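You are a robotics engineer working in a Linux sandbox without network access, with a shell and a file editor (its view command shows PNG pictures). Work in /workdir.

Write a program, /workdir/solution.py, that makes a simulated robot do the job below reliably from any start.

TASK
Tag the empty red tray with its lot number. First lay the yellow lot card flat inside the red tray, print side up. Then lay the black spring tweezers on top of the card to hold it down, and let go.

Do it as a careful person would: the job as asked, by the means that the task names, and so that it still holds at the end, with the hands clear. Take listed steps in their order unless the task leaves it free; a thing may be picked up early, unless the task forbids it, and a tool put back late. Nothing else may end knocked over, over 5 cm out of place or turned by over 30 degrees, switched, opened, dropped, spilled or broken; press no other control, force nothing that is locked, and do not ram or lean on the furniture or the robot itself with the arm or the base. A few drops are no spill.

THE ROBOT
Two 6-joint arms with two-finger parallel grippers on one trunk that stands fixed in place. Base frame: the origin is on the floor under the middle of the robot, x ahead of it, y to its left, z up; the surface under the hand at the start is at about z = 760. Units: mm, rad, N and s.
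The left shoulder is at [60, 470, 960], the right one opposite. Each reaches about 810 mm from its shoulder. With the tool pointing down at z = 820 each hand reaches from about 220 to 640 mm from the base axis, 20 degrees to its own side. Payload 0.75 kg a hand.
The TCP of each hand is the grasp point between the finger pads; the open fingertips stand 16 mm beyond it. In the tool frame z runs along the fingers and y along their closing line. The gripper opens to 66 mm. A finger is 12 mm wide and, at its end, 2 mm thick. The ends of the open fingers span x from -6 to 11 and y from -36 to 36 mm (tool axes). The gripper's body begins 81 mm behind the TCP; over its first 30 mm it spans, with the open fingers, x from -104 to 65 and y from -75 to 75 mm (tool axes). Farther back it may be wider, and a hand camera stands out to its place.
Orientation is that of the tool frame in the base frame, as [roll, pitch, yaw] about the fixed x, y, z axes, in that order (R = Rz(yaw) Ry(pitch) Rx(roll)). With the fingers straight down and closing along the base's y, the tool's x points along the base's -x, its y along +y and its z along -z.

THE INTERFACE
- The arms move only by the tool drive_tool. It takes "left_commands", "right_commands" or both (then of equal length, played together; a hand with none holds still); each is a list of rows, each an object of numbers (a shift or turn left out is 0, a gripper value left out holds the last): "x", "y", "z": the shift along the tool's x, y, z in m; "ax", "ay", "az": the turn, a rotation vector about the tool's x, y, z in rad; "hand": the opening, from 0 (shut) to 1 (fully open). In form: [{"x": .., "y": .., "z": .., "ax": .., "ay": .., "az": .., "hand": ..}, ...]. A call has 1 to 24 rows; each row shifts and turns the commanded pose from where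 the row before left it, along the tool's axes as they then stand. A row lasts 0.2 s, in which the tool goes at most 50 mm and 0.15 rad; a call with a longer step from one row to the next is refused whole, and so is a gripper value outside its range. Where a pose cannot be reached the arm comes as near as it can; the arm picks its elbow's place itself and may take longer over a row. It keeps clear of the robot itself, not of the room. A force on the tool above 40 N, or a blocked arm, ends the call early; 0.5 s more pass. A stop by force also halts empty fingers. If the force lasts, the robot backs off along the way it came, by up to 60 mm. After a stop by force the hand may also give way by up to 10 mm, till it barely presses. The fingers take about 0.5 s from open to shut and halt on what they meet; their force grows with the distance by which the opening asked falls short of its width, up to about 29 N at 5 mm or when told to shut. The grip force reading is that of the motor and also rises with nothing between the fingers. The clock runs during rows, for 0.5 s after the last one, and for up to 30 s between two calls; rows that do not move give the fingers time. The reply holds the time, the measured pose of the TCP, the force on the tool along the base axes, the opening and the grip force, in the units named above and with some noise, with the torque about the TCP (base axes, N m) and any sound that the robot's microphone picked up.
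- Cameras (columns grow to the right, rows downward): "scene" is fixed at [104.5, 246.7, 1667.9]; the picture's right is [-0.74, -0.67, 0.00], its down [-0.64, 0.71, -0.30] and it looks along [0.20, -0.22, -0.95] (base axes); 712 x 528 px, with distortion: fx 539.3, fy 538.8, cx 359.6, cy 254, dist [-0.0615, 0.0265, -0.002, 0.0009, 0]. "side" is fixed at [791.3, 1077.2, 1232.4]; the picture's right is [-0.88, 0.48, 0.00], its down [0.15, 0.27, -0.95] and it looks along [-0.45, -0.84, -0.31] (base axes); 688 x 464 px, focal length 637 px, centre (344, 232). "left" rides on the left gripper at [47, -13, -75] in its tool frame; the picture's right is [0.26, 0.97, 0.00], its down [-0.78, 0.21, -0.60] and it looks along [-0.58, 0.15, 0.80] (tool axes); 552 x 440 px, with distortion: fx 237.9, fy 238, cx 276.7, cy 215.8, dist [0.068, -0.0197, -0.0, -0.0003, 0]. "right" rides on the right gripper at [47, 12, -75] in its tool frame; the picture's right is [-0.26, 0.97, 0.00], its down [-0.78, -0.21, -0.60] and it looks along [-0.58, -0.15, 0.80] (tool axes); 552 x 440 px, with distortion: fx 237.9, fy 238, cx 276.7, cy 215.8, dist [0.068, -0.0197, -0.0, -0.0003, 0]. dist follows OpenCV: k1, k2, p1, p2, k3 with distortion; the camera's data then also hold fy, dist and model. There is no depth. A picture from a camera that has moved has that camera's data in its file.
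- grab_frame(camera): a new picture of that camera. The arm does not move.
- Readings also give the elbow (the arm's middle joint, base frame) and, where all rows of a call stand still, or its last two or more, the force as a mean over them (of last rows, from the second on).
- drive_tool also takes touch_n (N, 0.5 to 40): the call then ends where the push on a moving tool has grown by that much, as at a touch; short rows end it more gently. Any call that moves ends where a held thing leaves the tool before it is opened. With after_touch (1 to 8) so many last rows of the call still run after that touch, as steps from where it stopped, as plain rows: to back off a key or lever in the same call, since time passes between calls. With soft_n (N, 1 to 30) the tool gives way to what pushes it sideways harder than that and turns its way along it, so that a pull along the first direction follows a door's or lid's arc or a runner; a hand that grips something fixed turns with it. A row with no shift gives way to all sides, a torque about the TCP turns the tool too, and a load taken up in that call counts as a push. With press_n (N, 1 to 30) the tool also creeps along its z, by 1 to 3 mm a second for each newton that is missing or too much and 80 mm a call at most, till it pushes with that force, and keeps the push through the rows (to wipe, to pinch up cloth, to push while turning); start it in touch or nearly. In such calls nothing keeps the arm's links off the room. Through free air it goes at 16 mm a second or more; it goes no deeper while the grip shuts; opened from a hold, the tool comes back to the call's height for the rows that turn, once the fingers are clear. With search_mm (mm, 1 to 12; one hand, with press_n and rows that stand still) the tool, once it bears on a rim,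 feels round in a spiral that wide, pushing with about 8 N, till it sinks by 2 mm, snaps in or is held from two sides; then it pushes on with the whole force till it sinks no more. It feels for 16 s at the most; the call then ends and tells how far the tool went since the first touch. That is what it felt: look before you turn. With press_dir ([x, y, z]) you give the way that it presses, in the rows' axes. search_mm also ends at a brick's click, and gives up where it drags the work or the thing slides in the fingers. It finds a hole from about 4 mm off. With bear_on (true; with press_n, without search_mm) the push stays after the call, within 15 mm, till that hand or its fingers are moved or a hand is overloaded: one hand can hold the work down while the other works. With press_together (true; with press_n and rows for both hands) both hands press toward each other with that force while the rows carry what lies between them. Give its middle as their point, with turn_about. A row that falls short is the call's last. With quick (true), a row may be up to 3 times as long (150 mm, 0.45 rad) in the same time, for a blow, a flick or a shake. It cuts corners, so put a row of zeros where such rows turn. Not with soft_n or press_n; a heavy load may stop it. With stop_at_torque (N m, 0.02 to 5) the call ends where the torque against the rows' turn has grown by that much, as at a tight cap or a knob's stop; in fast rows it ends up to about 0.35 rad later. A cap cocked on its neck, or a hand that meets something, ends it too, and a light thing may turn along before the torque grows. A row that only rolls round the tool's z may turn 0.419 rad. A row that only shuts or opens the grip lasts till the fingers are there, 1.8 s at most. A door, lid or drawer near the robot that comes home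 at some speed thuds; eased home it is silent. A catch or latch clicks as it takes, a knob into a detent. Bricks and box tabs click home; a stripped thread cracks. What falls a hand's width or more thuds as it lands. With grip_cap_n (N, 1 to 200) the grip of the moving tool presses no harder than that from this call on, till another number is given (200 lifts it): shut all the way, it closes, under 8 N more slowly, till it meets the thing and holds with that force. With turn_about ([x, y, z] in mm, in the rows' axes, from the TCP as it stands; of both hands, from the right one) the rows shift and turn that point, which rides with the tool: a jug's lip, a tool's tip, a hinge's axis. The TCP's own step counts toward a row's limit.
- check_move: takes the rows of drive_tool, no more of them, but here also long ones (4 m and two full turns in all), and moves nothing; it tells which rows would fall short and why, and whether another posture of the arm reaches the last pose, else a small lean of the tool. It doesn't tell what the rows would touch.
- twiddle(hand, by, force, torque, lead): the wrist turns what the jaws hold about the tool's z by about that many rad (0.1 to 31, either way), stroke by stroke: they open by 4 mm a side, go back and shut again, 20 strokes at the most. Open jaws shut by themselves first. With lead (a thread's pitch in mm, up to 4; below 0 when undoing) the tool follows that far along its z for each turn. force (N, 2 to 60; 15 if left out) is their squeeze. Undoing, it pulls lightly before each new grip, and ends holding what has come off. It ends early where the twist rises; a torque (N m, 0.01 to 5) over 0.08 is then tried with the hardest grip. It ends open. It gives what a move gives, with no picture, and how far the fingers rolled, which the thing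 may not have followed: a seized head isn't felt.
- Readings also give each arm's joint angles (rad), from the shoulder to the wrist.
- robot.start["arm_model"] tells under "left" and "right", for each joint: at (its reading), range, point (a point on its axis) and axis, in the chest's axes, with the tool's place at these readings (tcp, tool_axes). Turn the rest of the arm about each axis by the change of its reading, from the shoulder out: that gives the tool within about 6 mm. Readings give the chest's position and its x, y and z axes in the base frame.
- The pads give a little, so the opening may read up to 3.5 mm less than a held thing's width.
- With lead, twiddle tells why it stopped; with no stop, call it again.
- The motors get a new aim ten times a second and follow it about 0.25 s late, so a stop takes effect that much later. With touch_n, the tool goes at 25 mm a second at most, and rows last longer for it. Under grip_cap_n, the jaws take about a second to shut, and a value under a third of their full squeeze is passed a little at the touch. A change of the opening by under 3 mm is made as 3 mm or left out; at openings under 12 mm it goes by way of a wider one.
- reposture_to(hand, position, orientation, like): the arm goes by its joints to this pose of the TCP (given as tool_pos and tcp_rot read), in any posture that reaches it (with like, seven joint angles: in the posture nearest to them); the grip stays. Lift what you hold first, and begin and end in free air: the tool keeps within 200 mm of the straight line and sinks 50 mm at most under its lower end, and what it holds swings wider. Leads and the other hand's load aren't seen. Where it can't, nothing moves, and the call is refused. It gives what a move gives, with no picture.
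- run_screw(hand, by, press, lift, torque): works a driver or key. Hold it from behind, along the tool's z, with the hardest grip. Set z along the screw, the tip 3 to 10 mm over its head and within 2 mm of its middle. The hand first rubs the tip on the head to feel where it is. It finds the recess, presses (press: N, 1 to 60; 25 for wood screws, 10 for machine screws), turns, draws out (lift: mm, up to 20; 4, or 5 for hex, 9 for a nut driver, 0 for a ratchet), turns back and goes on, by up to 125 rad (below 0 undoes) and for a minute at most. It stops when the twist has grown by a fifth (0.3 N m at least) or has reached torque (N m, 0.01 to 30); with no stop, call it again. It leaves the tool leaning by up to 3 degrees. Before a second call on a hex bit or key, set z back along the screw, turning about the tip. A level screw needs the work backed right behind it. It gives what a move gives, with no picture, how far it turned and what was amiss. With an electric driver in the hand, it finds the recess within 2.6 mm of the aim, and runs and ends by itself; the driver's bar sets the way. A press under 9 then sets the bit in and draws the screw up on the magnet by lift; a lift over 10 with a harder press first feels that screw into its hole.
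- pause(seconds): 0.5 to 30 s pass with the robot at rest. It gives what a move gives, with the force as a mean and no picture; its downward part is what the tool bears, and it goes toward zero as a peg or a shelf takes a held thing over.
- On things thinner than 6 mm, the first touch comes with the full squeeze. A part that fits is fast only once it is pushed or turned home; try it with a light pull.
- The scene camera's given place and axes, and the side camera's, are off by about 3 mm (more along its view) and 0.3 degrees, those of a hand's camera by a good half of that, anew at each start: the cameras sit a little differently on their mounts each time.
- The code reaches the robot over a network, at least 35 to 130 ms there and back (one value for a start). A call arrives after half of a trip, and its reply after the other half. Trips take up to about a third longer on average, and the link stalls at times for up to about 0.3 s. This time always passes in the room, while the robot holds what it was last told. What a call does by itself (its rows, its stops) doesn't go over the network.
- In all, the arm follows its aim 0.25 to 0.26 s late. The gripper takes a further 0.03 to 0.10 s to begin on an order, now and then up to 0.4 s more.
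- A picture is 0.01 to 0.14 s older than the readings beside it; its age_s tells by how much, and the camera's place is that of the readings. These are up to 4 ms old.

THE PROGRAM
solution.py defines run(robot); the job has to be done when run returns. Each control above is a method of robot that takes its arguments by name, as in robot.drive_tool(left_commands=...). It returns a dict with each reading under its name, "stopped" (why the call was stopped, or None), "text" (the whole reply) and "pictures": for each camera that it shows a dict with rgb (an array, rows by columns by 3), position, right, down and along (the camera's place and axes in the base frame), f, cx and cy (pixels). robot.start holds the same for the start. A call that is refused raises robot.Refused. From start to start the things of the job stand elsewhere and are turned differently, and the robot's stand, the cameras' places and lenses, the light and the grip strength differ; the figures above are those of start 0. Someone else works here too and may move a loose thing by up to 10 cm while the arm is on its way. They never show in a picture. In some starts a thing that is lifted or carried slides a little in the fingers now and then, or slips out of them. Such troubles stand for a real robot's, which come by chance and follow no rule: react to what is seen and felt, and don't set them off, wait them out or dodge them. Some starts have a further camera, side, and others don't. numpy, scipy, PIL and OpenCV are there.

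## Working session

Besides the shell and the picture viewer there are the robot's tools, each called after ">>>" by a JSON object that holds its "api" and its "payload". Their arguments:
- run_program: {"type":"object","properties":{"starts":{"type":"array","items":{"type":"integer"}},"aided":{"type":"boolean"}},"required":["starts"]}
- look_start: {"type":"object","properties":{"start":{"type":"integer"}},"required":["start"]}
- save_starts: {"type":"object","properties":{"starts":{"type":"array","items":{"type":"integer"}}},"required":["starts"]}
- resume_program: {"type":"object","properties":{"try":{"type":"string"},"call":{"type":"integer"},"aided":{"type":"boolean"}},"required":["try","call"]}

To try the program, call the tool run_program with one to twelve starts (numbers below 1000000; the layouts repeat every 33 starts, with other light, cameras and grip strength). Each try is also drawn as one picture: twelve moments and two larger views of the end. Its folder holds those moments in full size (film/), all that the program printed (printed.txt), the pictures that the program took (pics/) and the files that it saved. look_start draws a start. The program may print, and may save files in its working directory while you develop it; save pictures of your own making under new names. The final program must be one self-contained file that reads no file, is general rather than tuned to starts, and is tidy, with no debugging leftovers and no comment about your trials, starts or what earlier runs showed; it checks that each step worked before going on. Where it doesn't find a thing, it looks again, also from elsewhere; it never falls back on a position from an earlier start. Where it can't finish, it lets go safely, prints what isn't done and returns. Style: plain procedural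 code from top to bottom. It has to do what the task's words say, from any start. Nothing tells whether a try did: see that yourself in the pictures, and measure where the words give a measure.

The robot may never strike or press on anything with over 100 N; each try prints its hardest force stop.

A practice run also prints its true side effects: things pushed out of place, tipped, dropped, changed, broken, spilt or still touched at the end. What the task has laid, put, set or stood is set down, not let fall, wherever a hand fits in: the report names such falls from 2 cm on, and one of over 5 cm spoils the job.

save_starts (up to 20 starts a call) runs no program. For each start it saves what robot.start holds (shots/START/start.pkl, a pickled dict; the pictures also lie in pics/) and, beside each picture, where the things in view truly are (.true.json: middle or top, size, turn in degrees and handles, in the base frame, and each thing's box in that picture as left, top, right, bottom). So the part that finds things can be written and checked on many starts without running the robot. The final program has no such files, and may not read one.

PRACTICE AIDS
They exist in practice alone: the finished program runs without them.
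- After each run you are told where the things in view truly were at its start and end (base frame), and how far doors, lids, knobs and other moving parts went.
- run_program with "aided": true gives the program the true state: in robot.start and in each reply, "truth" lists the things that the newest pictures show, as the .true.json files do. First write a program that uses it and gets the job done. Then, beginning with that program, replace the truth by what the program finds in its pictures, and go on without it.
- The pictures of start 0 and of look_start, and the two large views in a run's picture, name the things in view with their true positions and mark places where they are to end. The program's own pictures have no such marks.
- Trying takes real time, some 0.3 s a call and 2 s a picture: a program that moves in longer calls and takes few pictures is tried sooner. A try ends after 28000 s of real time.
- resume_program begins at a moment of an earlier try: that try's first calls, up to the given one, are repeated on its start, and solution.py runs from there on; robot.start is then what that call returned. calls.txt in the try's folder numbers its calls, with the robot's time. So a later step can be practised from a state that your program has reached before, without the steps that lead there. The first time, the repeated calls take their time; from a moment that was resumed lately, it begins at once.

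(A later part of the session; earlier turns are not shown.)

```bash
cd /workdir && ls && cat build.sh && wc -l parts/* && cat parts/10_head.py parts/20_motion.py
```

```text
base.py
build.sh
colstat.py
dev.py
exp.py
exp2.py
kin.py
lib.py
lst.py
mont.py
mov.py
parts
parts_v1
parts_v2
pics
rep.py
runs
seq.py
shots
slip.py
solution.py
start0
t1.py
t10.py
t11.py
t12.py
t2.py
t3.py
t4.py
t4b.py
t5.py
t6.py
t7.py
t8.py
t9.py
tl.py
v
vis.py
cd /workdir; cat parts/[1-9]0_*.py dev.py > solution.py; python3 -c "import ast;ast.parse(open('solution.py').read())" && python3 -m pyflakes solution.py 2>/dev/null
  109 parts/10_head.py
  225 parts/20_motion.py
  363 parts/30_vision.py
  509 parts/40_job.py
 1206 total
"""Lay the yellow lot card in the red tray, then lay the tweezers on the card.

Lengths are in mm, angles in rad, places in the base frame. A pose is a pair
(position, rotation matrix).
"""
import cv2
import numpy as np
from scipy import ndimage, optimize

HANDS = ("left", "right")
UP = np.array([0.0, 0.0, 1.0])
FINGERS_DOWN = np.diag([-1.0, 1.0, -1.0])
FULL_OPENING = 66.0
TIP = 16.0                      # the fingertips stand this far beyond the TCP

BENCH_Z = 760.0
CARD = np.array([127.0, 76.0])
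BOX = np.array([215.0, 122.0, 66.0])
TRAY = np.array([210.0, 200.0, 40.0])
TRAY_WALL = 4.0
BOX_TOP = BENCH_Z + BOX[2]
TRAY_FLOOR = BENCH_Z + TRAY_WALL

JOINTS = [0, 1, 3, 4, 5, 6]     # the readings that belong to real joints
# How far each joint's aim must lead it to move it down (row 0) or up (row 1):
# over a long way, and at the least to start a small correction.
LEAD = np.array([[-3, -27, -11, -5, -5, -4], [3, 13, 8, 5, 3, 4]]) / 1000.0
LEAST_LEAD = np.array([[-1, -24, -6], [1, 10, 2]]) / 1000.0
OFFSET_SPREAD = np.radians([0.7, 0.7, 0.7, 2.2, 1.2, 1.6])     # how far the joints' readings may err
LEAST_ELBOW = 0.72              # a straighter arm cannot tell forces from friction
LEAST_WRIST = 0.12              # a straighter wrist has to spin to turn the tool
PARKING = {"left": (260.0, 600.0, 1050.0), "right": (260.0, -600.0, 1050.0)}


class Setback(Exception):
    """A step did not work; the job goes on from a fresh look."""


# ------------------------------------------------------------------ geometry

def turn(vector):
    return cv2.Rodrigues(np.asarray(vector, float).reshape(3, 1))[0]


def turn_vector(rotation):
    return cv2.Rodrigues(np.ascontiguousarray(rotation))[0].ravel()


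def about_z(angle):
    return turn([0.0, 0.0, angle])


def heading(vector):
    return float(np.arctan2(vector[1], vector[0]))


def level_dir(angle):
    return np.array([np.cos(angle), np.sin(angle), 0.0])


def wrap(angle, period=2 * np.pi):
    return (angle + period / 2) % period - period / 2


def difference(start, end):
    """Shift and turn, along the base axes, that take one pose to another."""
    return np.r_[end[0] - start[0], turn_vector(end[1] @ start[1].T)]


def displaced(pose, change):
    return pose[0] + change[:3], turn(change[3:]) @ pose[1]


def moved(pose, change):
    """The pose shifted along and turned about its own axes."""
    return pose[0] + pose[1] @ change[:3], pose[1] @ turn(change[3:6])


def relative(frame, pose):
    return frame[1].T @ (pose[0] - frame[0]), frame[1].T @ pose[1]


def attached(frame, pose):
    return frame[0] + frame[1] @ pose[0], frame[1] @ pose[1]


def raised(pose, height):
    return pose[0] + UP * height, pose[1]


def between(start, end, step, step_turn=0.1):
    change = difference(start, end)
    count = max(1, int(np.ceil(max(np.linalg.norm(change[:3]) / step,
                                   np.linalg.norm(change[3:]) / step_turn))))
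    return [displaced(start, change * k / count) for k in range(1, count + 1)]


def from_above(yaw, pitch=0.0, roll=0.0):
    """Fingers down and closing across `yaw`; `pitch` points them ahead along it."""
    return about_z(yaw) @ turn([roll, 0, 0]) @ turn([0, -pitch, 0]) @ FINGERS_DOWN


def from_side(hand, azimuth, slope):
    """Fingers one above the other, pointing along `azimuth` and `slope` downward.

    The hand is rolled so that its camera is on the upper side."""
    side = 1.0 if hand == "left" else -1.0
    return from_above(azimuth + side * np.pi / 2, roll=side * (slope - np.pi / 2))


# ---------------------------------------------------------------- arm motion

def new_state(robot):
    state = {
        "robot": robot,
        "reading": robot.start,
        "offsets": {hand: np.zeros(6) for hand in HANDS},     # what the joints' readings are off by
        "empty grip": None,     # the left hand's grip force when shut on nothing
        "put back": None,       # how to set down what the left hand holds
        "mistaken": [],         # places where the tweezers seemed to be, but were not
        "drags": 0,
        "laid": False,          # whether the tweezers have been set down on the card
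    }
    state["aim"] = {hand: read_pose(state, hand) for hand in HANDS}
    return state


def read_pose(state, hand):
    roll, pitch, yaw = state["reading"][hand + "_tcp_rot"]
    rotation = about_z(yaw) @ turn([0, pitch, 0]) @ turn([roll, 0, 0])
    return np.array(state["reading"][hand + "_tool_pos"], float), rotation


def tool_pose(state, hand):
    """Where the tool is: its reading, put right by the joints' offsets as far as they are known."""
    change = effect(state, hand, joint_angles(state, hand), state["offsets"][hand])
    return displaced(read_pose(state, hand), change)


def joint_angles(state, hand):
    return np.array(state["reading"][hand + "_joint angles"], float)[JOINTS]


def arm_model(state, hand, key):
    return np.array(state["robot"].start["arm_model"][hand][key], float)


def shoulder(state, hand):
    return arm_model(state, hand, "point")[1] + state["robot"].start["chest position"]


def forward(state, hand, angles):
    """The tool's pose at these joint angles, and its Jacobian."""
    axes = arm_model(state, hand, "axis")[JOINTS]
    points = arm_model(state, hand, "point")[JOINTS]
    changes = angles - arm_model(state, hand, "at")[JOINTS]
    rotation, shift = np.eye(3), np.array(state["robot"].start["chest position"], float)
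    for k in range(6):
        own = turn(axes[k] * changes[k])
        pivot = shift + rotation @ points[k]
        axes[k] = rotation @ axes[k]
        rotation = rotation @ own
        shift = pivot - rotation @ points[k]
        points[k] = pivot
    position = shift + rotation @ arm_model(state, hand, "tcp")
    jacobian = np.vstack([np.cross(axes, position - points).T, axes.T])
    return (position, rotation @ arm_model(state, hand, "tool_axes").T), jacobian


def effect(state, hand, angles, change):
    """How the tool moves when the joints change by so much."""
    return difference(forward(state, hand, angles)[0], forward(state, hand, angles + change)[0])


def inverse(state, hand, pose, angles):
    """Joint angles near `angles` that give the pose; None if it is out of reach."""
    limits = arm_model(state, hand, "range")[JOINTS]
    for _ in range(25):
        reached, jacobian = forward(state, hand, angles)
        error = difference(reached, pose)
        if np.linalg.norm(error[:3]) < 0.02 and np.linalg.norm(error[3:]) < 5e-4:
            return angles
        step = np.linalg.lstsq(jacobian, error, rcond=1e-7)[0]
        step *= min(1.0, 0.4 / (np.abs(step).max() + 1e-9))
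        angles = np.clip(angles + step, limits[:, 0] + 0.08, limits[:, 1] - 0.08)
    return None


def route(state, hand, targets, step, step_turn=0.1):
    """Poses on straight lines from the tool through the targets, and the joint angles
    at each of them; the angles are None if one is out of reach."""
    poses = [tool_pose(state, hand)]
    for target in targets:
        poses += between(poses[-1], target, step, step_turn)
    angles = [joint_angles(state, hand) + state["offsets"][hand]]
    for pose in poses:
        angles.append(inverse(state, hand, pose, angles[-1]))
        if angles[-1] is None:
            return poses, None
    return poses, np.array(angles[1:])


def within_reach(state, hand, targets):
    angles = route(state, hand, targets, 80.0, 0.3)[1]
    return angles is not None and angles[1:, 2].min() > LEAST_ELBOW and angles[1:, 4].min() > LEAST_WRIST


def drive(state, hand, aims, opening=None, **options):
    """Send the tool's aim through these poses. Returns why it stopped early, or None."""
    poses = [state["aim"][hand]]
    for aim in aims:
        poses += between(poses[-1], aim, 48.0, 0.145)
    openings = np.broadcast_to(opening, len(aims))
    rows = []
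    for count, (before, after) in enumerate(zip(poses, poses[1:])):
        change = difference(before, after)
        values = np.r_[before[1].T @ change[:3] / 1000.0, before[1].T @ change[3:]]
        rows.append(dict(zip(("x", "y", "z", "ax", "ay", "az"), map(float, values))))
        if opening is not None:
            rows[-1]["hand"] = float(openings[min(count, len(aims) - 1)] / FULL_OPENING)
    for first in range(0, len(rows), 24):
        try:
            reply = state["robot"].drive_tool(**{hand + "_commands": rows[first:first + 24]}, **options)
        except state["robot"].Refused as refusal:
            raise Setback("a move was refused: %s" % refusal)
        state["reading"] = reply
        if reply["stopped"] or "out of reach" in reply["text"]:
            state["aim"][hand] = read_pose(state, hand)
            print("STOP", reply["stopped"], [k for k in reply if "out of" in k])  #DEV
            return reply["stopped"] or "out of reach"
    state["aim"][hand] = poses[-1]
    return None


def lag(state, hand):
    """How far each joint is behind its aim."""
    jacobian = forward(state, hand, joint_angles(state, hand))[1]
    return np.linalg.lstsq(jacobian, difference(read_pose(state, hand), state["aim"][hand]), rcond=None)[0]


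def follow(state, hand, targets, step=25.0, opening=None, **options):
    """Move along straight lines through the targets, with each joint's aim leading it
    by what its friction holds back."""
    poses, angles = route(state, hand, targets, step)
    if angles is None:
        raise Setback("a pose is out of reach")
    lead = np.clip(lag(state, hand), *LEAD)
    aims = []
    for count, change in enumerate(np.diff(angles, axis=0), 1):
        lead = np.clip(lead + 12 * change, *LEAD)
        for k in (0, 1) if count == 1 else (count,):
            aims.append(displaced(poses[k], effect(state, hand, angles[k], lead - state["offsets"][hand])))
    stopped = drive(state, hand, aims + aims[-1:], opening, **options)
    if stopped:
        raise Setback("the %s arm was stopped: %s" % (hand, stopped))


def correct(state, hand, position, tolerance):
    """Nudge the three big joints until the TCP is at `position`, or comes no nearer."""
    nearest, vain = np.inf, 0
    for _ in range(6):
        missing = position - tool_pose(state, hand)[0]
        distance = np.linalg.norm(missing)
        print("   correct", position, -missing, state["reading"][hand + "_wrist_force"])  #DEV
        vain = vain + 1 if distance > nearest - 0.3 else 0
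        nearest = min(nearest, distance)
        if distance < tolerance or distance > 12 or vain == 2:
            return
        jacobian = forward(state, hand, joint_angles(state, hand))[1][:, :3]
        change = np.linalg.solve(jacobian[:3], missing)
        behind = lag(state, hand)[:3]
        lead = np.where(change > 0, np.maximum(behind, LEAST_LEAD[1]), np.minimum(behind, LEAST_LEAD[0]))
        wanted = np.abs(change) * np.linalg.norm(jacobian[:3], axis=0) > tolerance / 2
        push = np.where(wanted, lead - behind + 0.85 * change, 0.0)
        drive(state, hand, [displaced(state["aim"][hand], jacobian @ push)] * 2)


def settle(state, hand, target, tolerance=2.0, step=20.0, opening=None):
    follow(state, hand, [target], step, opening)
    correct(state, hand, target[0], tolerance)
    if np.linalg.norm(tool_pose(state, hand)[0] - target[0]) > tolerance + 6:
        raise Setback("the %s hand did not get to its place" % hand)


def upward_force(state, hand):
    return state["reading"][hand + "_wrist_force"][2]


def touch_down(state, hand, target):
    """Lower the hand in small steps until it presses lightly on what lies at about `target`.
    Returns how far under the target it is then aimed, and the force that it read in free air."""
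    follow(state, hand, [raised(target, 6.0)], 8.0)
    free = min(upward_force(state, hand), 9.0)
    for depth in np.arange(2.0, 21.0, 3.0):
        if upward_force(state, hand) > 16.0:
            return depth - 3.0, free
        follow(state, hand, [raised(target, -depth)], 4.0)
        print("  touch", depth, tool_pose(state, hand)[0] - target[0], free, state["reading"][hand + "_wrist_force"])  #DEV
        if upward_force(state, hand) > free + 3.5:
            return depth, free
    raise Setback("the %s hand met nothing on its way down" % hand)


def rest_on(state, hand, target):
    """Touch down, then ease off until the fingertips barely press and can slide freely."""
    _, free = touch_down(state, hand, target)
    for _ in range(4):
        if upward_force(state, hand) > free + 2.0:
            drive(state, hand, [raised(state["aim"][hand], 2.5)] * 2)
            print("  ease", tool_pose(state, hand)[0] - target[0], state["reading"][hand + "_wrist_force"])  #DEV


def set_opening(state, hand, opening, **options):
    """Open or shut the fingers; once more if a force cut that short."""
    if drive(state, hand, [state["aim"][hand]] * 2, opening, **options):
        drive(state, hand, [state["aim"][hand]] * 2, opening, **options)


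def holding(state):
    """Whether the left hand, shut with its full force, has something between its fingers."""
    reading = state["reading"]
    return reading["left_gripper_force"] > 1.15 * state["empty grip"] or 0.7 < reading["left_width"] < 15


def park(state, hand):
    """Lift the hand clear and take it out to its side, where it hides nothing."""
    pose = tool_pose(state, hand)
    place = np.array(PARKING[hand])
    if np.linalg.norm(pose[0] - place) < 30:
        return
    inward = (shoulder(state, hand) - pose[0]) * [1, 1, 0]
    height = max(0.0, BENCH_Z + 150 - pose[0][2])
    clear = (pose[0] + UP * height + 0.1 * height * inward / np.linalg.norm(inward), pose[1])
    follow(state, hand, [clear, (place, FINGERS_DOWN)], 42.0)
```

```bash
cd /workdir && cat parts/30_vision.py
```

```text
# ------------------------------------------------------------------ pictures

def look(state, camera):
    """A new picture. A hand's camera is placed by the joints' offsets as far as they are known."""
    view = prepared(state["robot"].grab_frame(camera=camera)["pictures"][camera])
    if camera in HANDS:
        read, pose = read_pose(state, camera), tool_pose(state, camera)
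        twist = pose[1] @ read[1].T
        view["place"] = pose[0] + twist @ (view["place"] - read[0])
        view["axes"] = view["axes"] @ twist.T
        play = forward(state, camera, joint_angles(state, camera))[1] * OFFSET_SPREAD
        play[:3] += np.cross(play[3:].T, view["place"] - pose[0]).T
        view["play"] = play
        for side in (-1, 1):
            view["fingers"] |= within(view, pose, finger_shape(state["reading"][camera + "_width"], side), 3)
    return view


def prepared(picture):
    """A picture with its camera's matrices and its colour masks."""
    rgb = cv2.GaussianBlur(picture["rgb"].astype(np.float32), (0, 0), 0.7)
    red, green, blue = np.moveaxis(rgb, 2, 0)
    value = rgb.max(2)
    saturation = (value - rgb.min(2)) / (value + 6.0)
    view = {
        "place": np.array(picture["position"], float),
        "axes": np.array([picture["right"], picture["down"], picture["along"]], float),
        "matrix": np.array([[picture["f"], 0, picture["cx"]],
                            [0, picture.get("fy", picture["f"]), picture["cy"]], [0, 0, 1.0]]),
        "dist": np.array(picture.get("dist", np.zeros(5)), float),
        "yellow": ((np.minimum(red, green) - blue > 0.27 * value + 4) & (value > 60)
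                   & (np.abs(red - green) < 0.28 * value)),
        "red": (red - np.maximum(green, blue) > 0.22 * value + 4) & (np.abs(green - blue) < 0.25 * value),
        "teal": (np.minimum(green, blue) - red > 0.33 * value) & (green > 0.72 * blue),
        "chroma": value - rgb.min(2),
        "value": value,
    }
    view["coloured"] = view["teal"] | view["red"] | view["yellow"]
    view["grey"] = ndimage.binary_opening(~view["coloured"], iterations=2)
    view["robot"] = ndimage.binary_opening((value < 85) & (saturation < 0.3), iterations=2)
    view["fingers"] = np.zeros(value.shape, bool)
    return view


def ideal(view, points):
    """Where points lie in an undistorted picture of focal length 1."""
    local = (np.atleast_2d(points) - view["place"]) @ view["axes"].T
    return local[:, :2] / np.maximum(local[:, 2:], 1.0)


def pixels(view, points):
    x, y = np.clip(ideal(view, points), -2.0, 2.0).T
    k1, k2, p1, p2, _ = view["dist"]
    square = x * x + y * y
    bounded = np.minimum(square, 2.5)
    gain = 1 + k1 * bounded + k2 * bounded ** 2
    bent = np.c_[x * gain + 2 * p1 * x * y + p2 * (square + 2 * x * x),
                 y * gain + p1 * (square + 2 * y * y) + 2 * p2 * x * y]
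    return bent * np.diag(view["matrix"])[:2] + view["matrix"][:2, 2]


def undistorted(view, spots):
    spots = np.asarray(spots, float).reshape(-1, 1, 2)
    return cv2.undistortPoints(spots, view["matrix"], view["dist"]).reshape(-1, 2)


def on_level(view, spots, z):
    """Where the rays through these pixels meet the height z."""
    rays = np.c_[undistorted(view, spots), np.ones(len(spots))] @ view["axes"]
    return view["place"] + rays * ((z - view["place"][2]) / np.minimum(rays[:, 2], -0.02))[:, None]


def sample(view, layer, points, outside=0.0):
    spots = pixels(view, points)
    return ndimage.map_coordinates(layer.astype(np.float32), spots.T[::-1], order=1, cval=outside)


def placed(pose, shape):
    return pose[0] + shape @ pose[1].T


def slab(size, bottom, top, radius=0.0):
    """Corners of a flat block about the origin; `radius` rounds its upright edges."""
    corners = []
    for quarter, signs in enumerate([(1, 1), (-1, 1), (-1, -1), (1, -1)]):
        for angle in np.linspace(0, np.pi / 2, 4 if radius else 1) + quarter * np.pi / 2:
            corners.append(signs * (size[:2] / 2 - radius) + radius * level_dir(angle)[:2])
    return np.array([[x, y, z] for z in (bottom, top) for x, y in corners])


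def tweezers_legs(on_side, lean):
    """The corners of each leg. The origin is on the ground under the middle, x runs to the points;
    `lean` raises the points, or below 0 the other end, as on the tray's rim."""
    widths = [(-61, 7.0), (-59, 8.2), (-47, 8.4), (-15, 10.0), (5, 10.0), (20, 8.6), (37, 5.2), (61, 1.0)]
    lower = np.array([[x, side * width / 2, z] for x, width in widths for side in (-1, 1) for z in (0.0, 1.5)])
    legs = [lower, lower[8:] + np.outer(1.2 + 0.185 * (lower[8:, 0] + 47), UP)]
    if on_side:
        legs = [(leg @ turn([np.pi / 2, 0, 0]).T + [0, 5.7, 5.0]) @ about_z(0.092).T for leg in legs]
    return [leg @ turn([0, lean, 0]) + UP * 61 * abs(np.sin(lean)) for leg in legs]


def finger_shape(opening, side):
    """Points on the last 55 mm of a finger, in the tool frame."""
    return np.array([[2.5 + x * (8 + 0.3 * up), side * (opening / 2 + y * (2 + 0.5 * up)), TIP - up]
                     for up in (0, 20, 40, 55) for x in (-1, 1) for y in (0, 1)])


CARD_SHAPE = slab(CARD, 0.0, 2.0)
BOX_SHAPE = slab(BOX, 0.0, BOX[2])
TRAY_SHAPE = slab(TRAY, 0.0, TRAY[2], 9.0)


def outline(view, mask, hidden):
    """Undistorted points on a mask's outer edge, save those beside what may hide it."""
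    fine = cv2.resize(cv2.GaussianBlur(mask.astype(np.float32), (0, 0), 0.8), None, fx=3, fy=3)
    contours = cv2.findContours((fine > 0.5).astype(np.uint8), cv2.RETR_EXTERNAL, cv2.CHAIN_APPROX_NONE)[0]
    if not contours:
        return np.zeros((0, 2))
    spots = (np.vstack([contour[:, 0] for contour in contours])[::3] - 1) / 3.0
    unsure = ndimage.binary_dilation(hidden, iterations=3)
    unsure[:3] = unsure[-3:] = unsure[:, :3] = unsure[:, -3:] = True
    columns, rows = np.clip(np.rint(spots).astype(int), 0, np.array(mask.shape[::-1]) - 1).T
    spots = spots[~unsure[rows, columns]]
    return undistorted(view, spots) if len(spots) else spots


def outside_hull(corners, points):
    """How far points lie outside the convex hull of the corners (below 0: inside)."""
    hull = corners[cv2.convexHull(corners.astype(np.float32), returnPoints=False)[:, 0]]
    edges = np.roll(hull, -1, 0) - hull
    normals = np.c_[edges[:, 1], -edges[:, 0]] / (np.linalg.norm(edges, axis=1)[:, None] + 1e-12)
    return (points @ normals.T - (hull * normals).sum(1)).max(1)


def fit(view, points, shape, guess, spread, coarse=8.0, play=0.0):
    """Fit a convex shape near `guess` to an outline. `spread` tells how far it may stray along
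    and about its own axes, `play` how far the joints that carry the camera may. The outline may
    lie a little inside or outside the true edge, as blur and glare make it.

    Returns the pose, the share of the outline that it explains, and the joints' change."""
    if len(points) < 30:
        return guess, 0.0, np.zeros(6)
    spread = np.r_[spread, 0.15, np.full(6, play)]
    free = np.flatnonzero(spread)

    def misfit(amounts):
        change = amounts * spread
        camera = view
        if play:
            place, axes = displaced((view["place"], view["axes"].T), view["play"] @ change[7:])
            camera = {"place": place, "axes": axes.T}
        corners = ideal(camera, placed(moved(guess, change), shape))
        return outside_hull(corners, points) * view["matrix"][0, 0] - change[6]

    amounts = np.zeros(len(spread))
    for scale in np.r_[np.geomspace(coarse, 0.8, 14), [0.8] * 6]:
        errors = misfit(amounts)
        slopes = np.array([misfit(amounts + 1e-3 * np.eye(len(spread))[k]) - errors for k in free]).T / 1e-3
        weights = 200.0 / len(points) / (1 + (errors / scale) ** 2)
        step = np.linalg.solve(slopes.T @ (slopes * weights[:, None]) + np.eye(len(free)),
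                               slopes.T @ (errors * weights) + amounts[free])
        amounts[free] -= step / max(1.0, np.abs(step).max())
    change = amounts * spread
    share = float(np.mean(np.abs(misfit(amounts)) < 1.3))
    return moved(guess, change), share, change[7:] * OFFSET_SPREAD


def patches(mask, least):
    """The connected parts of a mask with at least so many pixels, largest first."""
    labels, _ = ndimage.label(mask)
    sizes = np.bincount(labels.ravel())[1:]
    return [labels == k + 1 for k in np.argsort(-sizes)[:8] if sizes[k] >= least]


def footprint(view, mask, z):
    """Middle, long-axis heading and sides of the rectangle round a mask at height z."""
    points = on_level(view, np.argwhere(mask & ~ndimage.binary_erosion(mask))[:, ::-1], z)
    middle, sides, angle = cv2.minAreaRect(points[:, :2].astype(np.float32))
    return np.r_[middle, z], np.radians(angle + (0 if sides[0] > sides[1] else 90)), sorted(sides)[::-1]


def within(view, pose, shape, margin):
    """Mask of the picture where a shape would be seen, grown by `margin` pixels."""
    mask = np.zeros(view["value"].shape, np.uint8)
    cv2.fillConvexPoly(mask, cv2.convexHull(np.rint(pixels(view, placed(pose, shape))).astype(np.int32)), 1)
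    return cv2.distanceTransform(1 - mask, cv2.DIST_L2, 3) <= margin


def in_work_area(point):
    return 180 < point[0] < 690 and abs(point[1]) < 640


# ------------------------------------------------------------ finding things

def find_tray(view):
    for mask in patches(view["red"], 1500):
        middle, yaw, sides = footprint(view, mask, BENCH_Z + TRAY[2] / 2)
        if not (in_work_area(middle) and 170 < sides[0] < 300 and sides[1] > 110):
            continue
        middle[2] = BENCH_Z
        points = outline(view, mask, view["robot"] | view["yellow"])
        fits = [fit(view, points, TRAY_SHAPE, (middle, about_z(yaw + extra)), [40, 40, 4, 0, 0, 0.5])
                for extra in (0, np.pi / 2)]
        pose, share, _ = max(fits, key=lambda found: found[1])
        if share > 0.6:
            return np.r_[pose[0][:2], BENCH_Z], pose[1]
    return None


def tray_outline(view, tray, margin):
    """The outline of whatever part of the tray is in sight near a known pose."""
    parts = patches(view["red"] & within(view, tray, TRAY_SHAPE, margin), 1200)
    if not parts:
        return np.zeros((0, 2))
    return outline(view, np.any(parts, 0), view["robot"] | view["yellow"])


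def card_mask(view):
    return ndimage.binary_closing(view["yellow"], iterations=4) | view["yellow"]


def find_card(view):
    """The card's pose with its height and tilt free, and its outline; or None."""
    for mask in patches(card_mask(view), 400):
        middle, yaw, sides = footprint(view, mask, BENCH_Z + BOX[2] / 2)
        if not (in_work_area(middle) and 70 < sides[0] < 160 and 35 < sides[1] < 100):
            continue
        points = outline(view, mask, view["robot"])
        pose, share, _ = fit(view, points, CARD_SHAPE, (middle, about_z(yaw)), [30, 30, 40, 0.05, 0.05, 0.4])
        if share > 0.7:
            return pose, points
    return None


def card_outline(view, card, margin, hidden):
    """The outline of whatever part of the card is in sight near a known pose."""
    near = within(view, card, CARD_SHAPE, margin)
    parts = [part for part in patches(card_mask(view), 150) if (part & near).sum() > 0.5 * part.sum()]
    return outline(view, np.any(parts, 0), hidden) if parts else np.zeros((0, 2))


def box_mask(view):
    return ~(view["teal"] | view["red"] | view["robot"]) & (view["value"] > 45)


def refit_box(view, guess, spread):
    band = within(view, guess, BOX_SHAPE, view["matrix"][0, 0] * 14 / np.linalg.norm(guess[0] - view["place"]))
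    mask = ndimage.binary_opening(box_mask(view), iterations=1)
    parts = patches(mask & band, 500)
    if not parts:
        return guess, 0.0
    points = outline(view, parts[0], view["robot"] | view["yellow"] | (mask & ~band))
    return fit(view, points, BOX_SHAPE, guess, spread, 3.0)[:2]


def top_view(view, layer, middle, half, z, grid, outside=0.0):
    """A layer of the picture as seen from above on the level z; rows run along x."""
    xs, ys = (middle[k] + np.arange(-half[k], half[k] + 0.1, grid) for k in range(2))
    points = np.stack(np.broadcast_arrays(xs[:, None], ys[None, :], z), -1)
    return sample(view, layer, points.reshape(-1, 3), outside).reshape(len(xs), len(ys)), points


def turned_grid(reach, grid, yaw):
    offsets = np.arange(-reach, reach + 0.1, grid)
    x, y = offsets[:, None], offsets[None, :]
    return x * np.cos(yaw) + y * np.sin(yaw), y * np.cos(yaw) - x * np.sin(yaw)


def mean_over(layer, region):
    return cv2.filter2D(layer, -1, region.astype(np.float32) / region.sum(), borderType=cv2.BORDER_REPLICATE)


def find_box(view, card):
    """The box under the card: the block that best fills the pale patch round it."""
    top = BENCH_Z + BOX[2]
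    pale, points = top_view(view, box_mask(view), card[0], (240, 240), top, 4.0)
    near = np.linalg.norm(points - card[0], axis=2) < 125
    best = (0.0, None)
    for yaw in np.radians(np.arange(0, 180, 4)):
        along, across = turned_grid(152, 4.0, yaw)
        beyond = np.maximum(np.abs(along) - BOX[0] / 2, np.abs(across) - BOX[1] / 2)
        score = (mean_over(pale, beyond < 0) - 0.7 * mean_over(pale, (beyond > 0) & (beyond < 24))) * near
        spot = np.unravel_index(np.argmax(score), score.shape)
        if score[spot] > best[0]:
            best = (score[spot], (points[spot] - UP * BOX[2], about_z(yaw)))
    if best[0] < 0.4:
        return None
    pose = best[1]
    for _ in range(3):
        pose, share = refit_box(view, pose, [15, 15, 0, 0, 0, 0.15])
    return pose if share > 0.5 else None


def narrow_things(view, near):
    """How much colour narrow things take from the ground about them, how much of that is by dark ones,
    and where it tells nothing: on the fingers, and where red and teal blur to grey."""
    scale = view["matrix"][0, 0] / np.linalg.norm(near - view["place"])
    disc = cv2.getStructuringElement(cv2.MORPH_ELLIPSE, (int(26 * scale) | 1,) * 2)
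    chroma, value = (cv2.morphologyEx(cv2.GaussianBlur(view[name], (0, 0), 1.0), cv2.MORPH_CLOSE, disc)
                     for name in ("chroma", "value"))
    loss = (chroma - view["chroma"]) / (chroma + 12)
    red, teal = (ndimage.distance_transform_edt(~ndimage.binary_opening(view[name])) for name in ("red", "teal"))
    unsure = view["fingers"] | (np.maximum(red, teal) < 6 + 2 * scale)
    return loss, loss * np.clip((0.97 - view["value"] / (value + 1)) / 0.12, 0, 1) * ~unsure, unsure


def match_tweezers(view, loss, unsure, guess):
    """Shift, turn and lean the tweezers until their legs best match the colour lost about `guess`.
    Tweezers are told by their pose, on_side, lean and the likeness of that match, from 0 to 1."""
    legs = np.vstack(tweezers_legs(guess["on_side"], guess["lean"]))
    band = within(view, guess["pose"], np.vstack([legs + corner for corner in slab(np.array([48, 30]), 0, 0)]), 0)
    spots = np.argwhere(band & ~unsure)[::1 + band.sum() // 2500]
    if len(spots) < 200:
        return dict(guess, likeness=0.0)
    points, seen = undistorted(view, spots[:, ::-1]), loss[tuple(spots.T)]

    def changed(change):
        pose = moved(guess["pose"], np.array([change[0], change[1], 0, 0, 0, change[2] / 50]))
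        return dict(guess, pose=pose, lean=np.clip(guess["lean"] + change[3] / 50, -0.6, 0.6))

    def unlikeness(change):
        tweezers = changed(change)
        outside = [outside_hull(ideal(view, placed(tweezers["pose"], leg)), points)
                   for leg in tweezers_legs(tweezers["on_side"], tweezers["lean"])]
        spread = np.cov(0.5 - 0.5 * np.tanh(np.min(outside, 0) * view["matrix"][0, 0] / 1.3), seen)
        likeness = spread[0, 1] / np.sqrt(spread[0, 0] * max(spread[1, 1], 0.12 * spread[0, 0]) + 1e-5)
        return 0.12 * abs(tweezers["lean"]) - likeness

    simplex = np.vstack([np.zeros(4), np.diag([8.0, 3.0, 2.0, 6.0])])
    best = optimize.minimize(unlikeness, simplex[0], method="Nelder-Mead",
                             options={"initial_simplex": simplex, "xatol": 0.5, "fatol": 0.002})
    return dict(changed(best.x), likeness=-best.fun)


def find_tweezers(view, middle, half, z):
    """Whatever looks like the tweezers within `half` of `middle`, the likeliest first."""
    loss, dark, unsure = narrow_things(view, np.r_[middle[:2], z])
    bars, points = top_view(view, dark, middle, np.add(half, 50), z + 5, 2.0)
    clutter = bars + top_view(view, view["grey"] & ~view["fingers"], middle, np.add(half, 50), z + 5, 2.0, 0.5)[0]
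    scores = []
    for yaw in np.radians(np.arange(0, 180, 6)):
        along, across = turned_grid(50, 2.0, yaw)
        core = [mean_over(bars, (np.abs(along - shift) < 22) & (np.abs(across) < 4)) for shift in (-22, 22)]
        flanks = [mean_over(clutter, (np.abs(along) < 44) & (np.abs(across - shift) < 2)) for shift in (-16, 16)]
        scores.append(0.5 * np.minimum(*core) + 0.25 * np.add(*core) - 0.35 * np.maximum(*flanks))
    score, yaws = np.max(scores, 0), np.radians(6 * np.argmax(scores, 0))
    score[(np.abs(points[..., :2] - middle[:2]) > half).any(2)] = 0
    found = []
    while len(found) < 4 and score.max() > 0.15:
        spot = np.unravel_index(np.argmax(score), score.shape)
        fits = []
        for on_side in (False, True):
            for yaw in yaws[spot] + np.array([0.0, np.pi]):
                pose = np.r_[points[spot][:2], z] + 14 * level_dir(yaw), about_z(yaw)
                rough = match_tweezers(view, loss, unsure, {"pose": pose, "on_side": on_side, "lean": 0.0})
                fits.append(match_tweezers(view, loss, unsure, rough))
        found.append(max(fits, key=lambda tweezers: tweezers["likeness"]))
        print("   tweezers?", points[spot], "score %.2f" % score[spot], np.array([f["likeness"] for f in fits]), "lean %.2f" % found[-1]["lean"])  #DEV
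        local = (points - points[spot]) @ about_z(yaws[spot])
        score[(np.abs(local[..., :2]) < (80, 25)).all(2)] = 0
    found.sort(key=lambda tweezers: -tweezers["likeness"])
    return [tweezers for tweezers in found if tweezers["likeness"] > 0.6]
```

```bash
cd /workdir && sed -n 1,330p parts/40_job.py
```

```text
# ------------------------------------------------------- surveying the bench

def other_views(state):
    """A new scene picture, then views from the hands, which are parked again after each."""
    yield look(state, "scene")
    for hand, y in (("left", 300.0), ("left", 80.0), ("right", -150.0)):
        follow(state, hand, [(np.array([330.0, y, 1040.0]), from_above(0.0, -0.25))], 40.0, FULL_OPENING)
        view = look(state, hand)
        park(state, hand)
        yield view


def search(state, overview, finder, name):
    """What the finder makes of the overview, or else of other views; and the view that showed it."""
    for views in ([overview], other_views(state)):
        for view in views:
            found = finder(view)
            if found:
                return found, view
    raise Setback(name + " cannot be found")


def facing(pose, way):
    """The same pose of a symmetric thing, with its x axis more or less along `way`."""
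    return pose if pose[1][:, 0] @ way > 0 else (pose[0], pose[1] @ about_z(np.pi))


def level_card(view, card, points, z):
    """The card's pose if it lay level at this height, and how well that fits."""
    ray = card[0] - view["place"]
    guess = view["place"] + ray * (z - view["place"][2]) / ray[2], about_z(heading(card[1][:, 0]))
    return fit(view, points, CARD_SHAPE, guess, [20, 20, 0, 0, 0, 0.2], 4.0)[:2]


def room_in_tray(tray, points):
    """How far the points keep from the tray's walls, at the least."""
    local = (points - tray[0]) @ tray[1]
    return float((TRAY[:2] / 2 - TRAY_WALL - np.abs(local[:, :2])).min())


def survey(state):
    """Find the tray and the card, and tell what the card lies on."""
    for hand in HANDS:
        park(state, hand)
    overview = look(state, "scene")
    tray, _ = search(state, overview, find_tray, "the red tray")
    found, view = search(state, overview, find_card, "the yellow card")
    scene = {"view": overview, "tray": tray, "card": found[0], "on": None}
    card, share = level_card(view, *found, TRAY_FLOOR)
    print("survey tray", tray[0], round(np.degrees(heading(tray[1][:, 0]))), "card", found[0][0], "room %.1f share %.2f" % (room_in_tray(tray, placed(card, CARD_SHAPE)), share))  #DEV
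    if room_in_tray(tray, placed(card, CARD_SHAPE)) > 0:
        return dict(scene, card=card, on="tray")
    card, _ = level_card(view, *found, BOX_TOP)
    box = find_box(view, card)
    if box is not None and (np.abs(relative(box, card)[0][:2]) < BOX[:2] / 2).all():
        box = facing(box, box[0] - shoulder(state, "left"))
        return dict(scene, card=facing(card, box[1][:, 0]), box=box, on="box")
    return scene


def sight(state, hand, view, points, shape, guess, play, limit):
    """Learn from a hand's picture of a known thing how the hand stands to it.
    Returns the thing's pose, or None where the picture shows it more than `limit` off."""
    before = guess[0] - tool_pose(state, hand)[0]
    pose, share, change = fit(view, points, shape, guess, [2.5, 2.5, 0, 0, 0, 0.012], 1.5 * limit, play)
    state["offsets"][hand] += change
    off = np.linalg.norm(pose[0] - tool_pose(state, hand)[0] - before)
    print("  sight", hand, len(points), "share %.2f off %.1f" % (share, off), "thing", pose[0] - guess[0], "offsets", np.degrees(state["offsets"][hand]))  #DEV
    if share < 0.6 or off > limit:
        state["offsets"][hand] -= change
        return None
    return pose


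def sight_card(state, hand, card, play, limit, hidden="robot"):
    view = look(state, hand)
    points = card_outline(view, card, 2.5 * limit, view[hidden])
    pose = sight(state, hand, view, points, CARD_SHAPE, card, play, limit)
    if pose is None:
        raise Setback("the card is no longer where it was")
    return pose


def check_card_unmoved(state, card):
    view = look(state, "scene")
    points = card_outline(view, card, 60, view["robot"])
    pose, share, _ = fit(view, points, CARD_SHAPE, card, [30, 30, 0, 0, 0, 0.2], 20.0)
    print("  unmoved?", pose[0] - card[0], share)  #DEV
    if share > 0.6 and np.linalg.norm(pose[0] - card[0]) > 6:
        raise Setback("the card has been moved")


# ------------------------------------------------------------ sliding the card

def overhang(box, card):
    """How far the middle of the card's near end stands out over the box's near end."""
    end = card[0] - card[1][:, 0] * CARD[0] / 2
    return float((box[0] - end) @ box[1][:, 0] - BOX[0] / 2)


def tip_depth(rotation, opening):
    """How far the lowest corner of the fingertips lies below the TCP."""
    corners = np.array([[x, y * (opening / 2 + 2), TIP] for x in (-6, 11) for y in (-1, 1)])
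    return float(-(corners @ rotation[2]).min())


def slide_card(state, card, goal, hand):
    """Press two fingertips on the card and slide it to the goal."""
    spread = 40.0
    state["offsets"][hand] = np.zeros(6)
    for pitch in np.radians([14, 28]):
        rotation = from_above(heading(-card[1][:, 0]), pitch)
        spot = placed(card, np.array([15.0, 0.0, 2.0])) - rotation @ np.array([2.5, 0.0, TIP])
        grip = relative(card, (np.r_[spot[:2], card[0][2] + 2 + tip_depth(rotation, spread)], rotation))
        if within_reach(state, hand, [raised(attached(card, grip), 70), raised(attached(goal, grip), 40)]):
            break
    follow(state, hand, [raised(attached(card, grip), 70)], 40.0, spread)
    card = sight_card(state, hand, card, 1.0, 30)
    follow(state, hand, [raised(attached(card, grip), 30)], 15.0)
    card = sight_card(state, hand, card, 0.4, 10)
    press = touch_down(state, hand, attached(card, grip))[0] + 4.0
    beyond = 5.0 * (goal[0] - card[0]) / max(10.0, np.linalg.norm(goal[0] - card[0]))
    follow(state, hand, [raised(attached(card, grip), -press),
                         raised(attached((goal[0] + beyond, goal[1]), grip), -press)], 8.0)
    print("  slid", tool_pose(state, hand)[0] - attached(goal, grip)[0], state["reading"][hand + "_wrist_force"])  #DEV
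    follow(state, hand, [raised(tool_pose(state, hand), 40)], 10.0)


# ------------------------------------------------------------- moving the card

GRASP_SLOPE = np.radians(33)
CARD_GAP = 36.0
CARD_BITE = np.array([2.0, 7.0, 2.0])       # where the card's edge is to lie between the open fingers
# The way down into the tray: the fingertips' height over its floor, the fingers' slope
# in degrees, how far they have drawn back, and their opening.
LAYING = [(70, 36, 0, 0), (50, 37, 0, 0), (36, 42, 0, 0), (25, 50, 0, 0), (17, 58, 0, 14), (12, 67, 6, 20)]


def card_grasp(card, skew, back=0.0):
    """The left hand's pose for the card's near end. A skewed hand takes it nearer to its corner."""
    rotation = from_side("left", heading(card[1][:, 0]) + skew, GRASP_SLOPE)
    edge = placed(card, np.array([-CARD[0] / 2, -45.0 * skew, 1.0]))
    return edge - rotation @ (CARD_BITE + [0, 0, back]), rotation


def grasp_skew(state, card):
    for skew in np.radians([0, 10, -10, 20, -20, 30, -30]):
        if within_reach(state, "left", [raised(card_grasp(card, skew, 70), 35), card_grasp(card, skew),
                                       raised(card_grasp(card, skew, -12), 95)]):
            return skew
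    return None


def take_card(state, card, skew):
    """Pinch the overhanging end and lift it, turning the card about its far end.
    Returns the card's pose in the tool frame."""
    state["offsets"]["left"] = np.zeros(6)
    follow(state, "left", [raised(card_grasp(card, skew, 70), 35)], 38.0, CARD_GAP, grip_cap_n=200)
    card = sight_card(state, "left", card, 1.0, 32)
    settle(state, "left", card_grasp(card, skew, 28), 2.5)
    check_card_unmoved(state, card)
    card = sight_card(state, "left", card, 0.5, 10)
    settle(state, "left", card_grasp(card, skew), 1.5, 8.0)
    card = sight_card(state, "left", card, 0.3, 6)
    grasp = card_grasp(card, skew)
    correct(state, "left", grasp[0], 2.0)
    print("  at card: edge", relative(tool_pose(state, "left"), (placed(card, np.array([-CARD[0] / 2, -45.0 * skew, 1.0])), card[1]))[0])  #DEV
    set_opening(state, "left", 0.0)
    if not holding(state):
        put_card_back(state, [grasp])
        raise Setback("the fingers have missed the card")
    ahead = level_dir(heading(grasp[1][:, 2]))
    pinch = grasp[0] + grasp[1] @ CARD_BITE
    length = ((placed(card, CARD_SHAPE) - pinch) @ ahead).max()
    arc = [(grasp[0] + length * (UP * np.sin(angle) + ahead * 0.5 * (1 - np.cos(angle))), grasp[1])
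           for angle in np.linspace(0, GRASP_SLOPE, 5)]
    arc.append(raised(arc[-1], 18))
    state["put back"] = lambda: put_card_back(state, arc)
    follow(state, "left", arc[1:], 12.0)
    tipped = turn(np.cross(UP, ahead) * GRASP_SLOPE)
    return CARD_BITE * [1, 0, 1] + grasp[1].T @ tipped @ (card[0] - pinch), grasp[1].T @ tipped @ card[1]


def put_card_back(state, arc):
    """Go back along the arc on which the card was lifted, let go and draw the fingers off it."""
    pose = tool_pose(state, "left")
    if np.linalg.norm(pose[0][:2] - arc[-1][0][:2]) > 25:
        follow(state, "left", [raised(pose, max(0.0, arc[-1][0][2] - pose[0][2])), arc[-1]])
    lower = [step for step in arc[:0:-1] if step[0][2] < tool_pose(state, "left")[0][2] + 3]
    follow(state, "left", lower + arc[:1], 10.0)
    set_opening(state, "left", CARD_GAP, grip_cap_n=200)
    state["put back"] = None
    follow(state, "left", [(arc[0][0] - 45 * level_dir(heading(arc[0][1][:, 2])) + 8 * UP, arc[0][1])], 10.0)


def card_in_hand(state, view, held):
    """The held card's pose in the tool frame, as the scene camera sees it if it can."""
    if not holding(state):
        raise Setback("the card has slipped from the hand")
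    tool = tool_pose(state, "left")
    card = attached(tool, held)
    pinch = (tool[0] + tool[1] @ [0, 0, TIP], card[1])
    middle = relative(pinch, card)[0]
    pose, share, _ = fit(view, card_outline(view, card, 20, view["robot"]), CARD_SHAPE + middle, pinch,
                         [5, 5, 1, 0.03, 0.1, 0.2], 10.0)
    print("  held", relative(tool, (placed(pose, middle), pose[1]))[0], np.degrees(turn_vector(card[1].T @ pose[1])), "share %.2f" % share)  #DEV
    return relative(tool, (placed(pose, middle), pose[1])) if share > 0.6 else held


def laying_way(tray, held, azimuth):
    """The hand's poses over the tray and down into it, for a card pointing along `azimuth`."""
    ahead, side = level_dir(azimuth), from_side("left", azimuth, 0.0)[:, 0]
    local = placed(held, CARD_SHAPE) - [0, 0, TIP]
    corners = np.outer(local[:, 2], ahead) + np.outer(local[:, 0], side)
    tips = np.r_[tray[0][:2], TRAY_FLOOR] - corners.mean(0)
    while room_in_tray(tray, tips + ahead + corners) > 17:
        tips = tips + ahead
    length = local[:, 2].max()
    hover = (length * np.sin(np.radians(LAYING[0][1])) + TRAY[2] + 22, LAYING[0][1], 0, 0)
    way = []
    for height, slope, back, _ in [hover] + LAYING:
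        rotation = from_side("left", azimuth, np.radians(slope))
        lean = min(height / length, np.sin(np.radians(slope)))
        forth = 0.5 * length * (1 - np.sqrt(1 - lean ** 2)) - back
        way.append((tips + UP * height + ahead * forth - TIP * rotation[:, 2], rotation))
    return way


def laying_azimuth(state, tray, held):
    """A way to point the card: along the tray's sides if the arm reaches so, and turned little."""
    now = heading(tool_pose(state, "left")[1][:, 2])
    square = now + wrap(heading(tray[1][:, 0]) - now, np.pi / 2)
    for azimuth in ([square] if square > now - 0.3 else []) + list(now + np.radians(np.arange(0, 61, 10))):
        way = laying_way(tray, held, azimuth)
        if within_reach(state, "left", way + [raised(way[-1], 60)]):
            return azimuth
    raise Setback("the tray is out of reach")


def lay_card(state, tray, held):
    """Carry the card over the tray, set its far end on the floor and let the near end down."""
    azimuth = laying_azimuth(state, tray, held)
    hover = laying_way(tray, held, azimuth)[0]
    start = tool_pose(state, "left")
    follow(state, "left", [(np.r_[hover[0][:2], max(hover[0][2], start[0][2])], hover[1]), hover], 25.0)
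    view = look(state, "scene")
    held = card_in_hand(state, view, held)
    tray, share, _ = fit(view, tray_outline(view, tray, 80), TRAY_SHAPE, tray, [40, 40, 0, 0, 0, 0.3], 25.0)
    if share < 0.5:
        raise Setback("the tray is no longer where it was")
    way = laying_way(tray, held, azimuth)
    print("lay", round(np.degrees(azimuth)), tray[0], "share %.2f" % share)  #DEV
    settle(state, "left", way[1], 3.0, 14.0)
    for pose, (_, _, _, opening) in zip(way[2:], LAYING[1:]):
        if opening:
            state["put back"] = None
        follow(state, "left", [pose], 6.0, opening, grip_cap_n=8)
        print("  laying", tool_pose(state, "left")[0] - pose[0], state["reading"]["left_width"], state["reading"]["left_gripper_force"], state["reading"]["left_wrist_force"])  #DEV
        _truth()  #DEV
    follow(state, "left", [raised(way[-1], 60)], 15.0, grip_cap_n=200)


def move_card(state, scene):
    if scene["on"] != "box":
        raise Setback("the card lies where it cannot be taken")
    box, card = scene["box"], scene["card"]
    skew = grasp_skew(state, card)
    askew = abs(wrap(heading(card[1][:, 0]) - heading(box[1][:, 0])))
    print("card: overhang %.1f askew %.1f skew" % (overhang(box, card), np.degrees(askew)), skew)  #DEV
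    if skew is None or overhang(box, card) - 38 * np.sin(askew) < 10:
        nearer = -8.0 * np.sign(box[1][0, 1])
        goal = placed(box, np.array([(CARD[0] - BOX[0]) / 2 - 24, nearer, BOX[2]])), box[1]
        slide_card(state, card, goal, "right")
        return
    lay_card(state, scene["tray"], take_card(state, card, skew))


# --------------------------------------------------------- moving the tweezers

# Flat tweezers are held where the sprung leg stands high, so that it lies deep between the fingers;
# tweezers on their side are held where they balance. The other places serve beside a wall.
HOLDS = {False: (9.0, -10.0, -35.0), True: (-10.0, 14.0, -35.0)}
TWEEZERS_GAP = {False: 21.0, True: 28.0}
CARRY_HEIGHT = TRAY[2] + 15
CAMERA_POINTS = np.array([[68.0, y, -72.0] for y in (-35, -13, 10)])


def tweezers_grip(hold, gap, yaw, pitch, roll):
    """The hand's pose in the tweezers' frame, with the fingertips on the ground on both sides of them."""
    rotation = from_above(yaw, pitch, roll)
    spot = np.array([hold, 0.0, 0.0]) - rotation @ np.array([2.5, 0.0, TIP])
    return np.r_[spot[:2], tip_depth(rotation, gap)], rotation


def free_room(view, tray, pose):
    """For each pixel, how many mm it is from anything on the bench but the tray and the tweezers."""
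    known = within(view, pose, slab(np.array([150.0, 26.0]), 0, 20), 2) | within(view, tray, TRAY_SHAPE, 3)
    clutter = ndimage.binary_opening(~view["teal"] & ~known)
    scale = np.linalg.norm(pose[0] - view["place"]) / view["matrix"][0, 0]
    return (ndimage.distance_transform_edt(~clutter) - ndimage.distance_transform_edt(clutter)) * scale


def clearance(view, room, tray, grasp, gap):
    """How far the hand keeps from the tray's walls and from other things, taken as 52 mm high."""
    points = placed(grasp, np.vstack([finger_shape(gap, -1), finger_shape(gap, 1), CAMERA_POINTS]))
    ground = np.c_[points[:, :2], np.full(len(points), BENCH_Z)]
    heights = points[:, 2] - BENCH_Z
    others = np.max([sample(view, room, points, 50.0), sample(view, room, ground, 50.0), heights - 52], 0)
    outside = (np.abs((points - tray[0]) @ tray[1])[:, :2] - TRAY[:2] / 2).max(1)
    if room_in_tray(tray, placed(grasp, UP * TIP)[None]) > -TRAY_WALL / 2:
        outside = -TRAY_WALL - outside
    return float(min(others.min(), np.maximum(outside, heights - TRAY[2] - 2).min()))


def tweezers_rest(state, card, pose, grip):
    """How the tweezers are to lie on the card, in its frame, for the least turn that the arm can make; or None."""
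    grasp = attached(pose, grip)
    rests = [(abs(wrap(heading(card[1][:, 0]) + way + slant - heading(pose[1][:, 0]))) + 6 * abs(slant), way + slant)
             for way in (0.0, np.pi) for slant in (0.0, 0.35, -0.35)]
    for _, yaw in sorted(rests):
        rest = 2.0 * UP, about_z(yaw)
        release = attached(attached(card, rest), grip)
        if within_reach(state, "left", [raised(grasp, 110), grasp, raised(release, 70), release]):
            return rest
    return None


def plan_tweezers(state, view, tray, card, tweezers):
```

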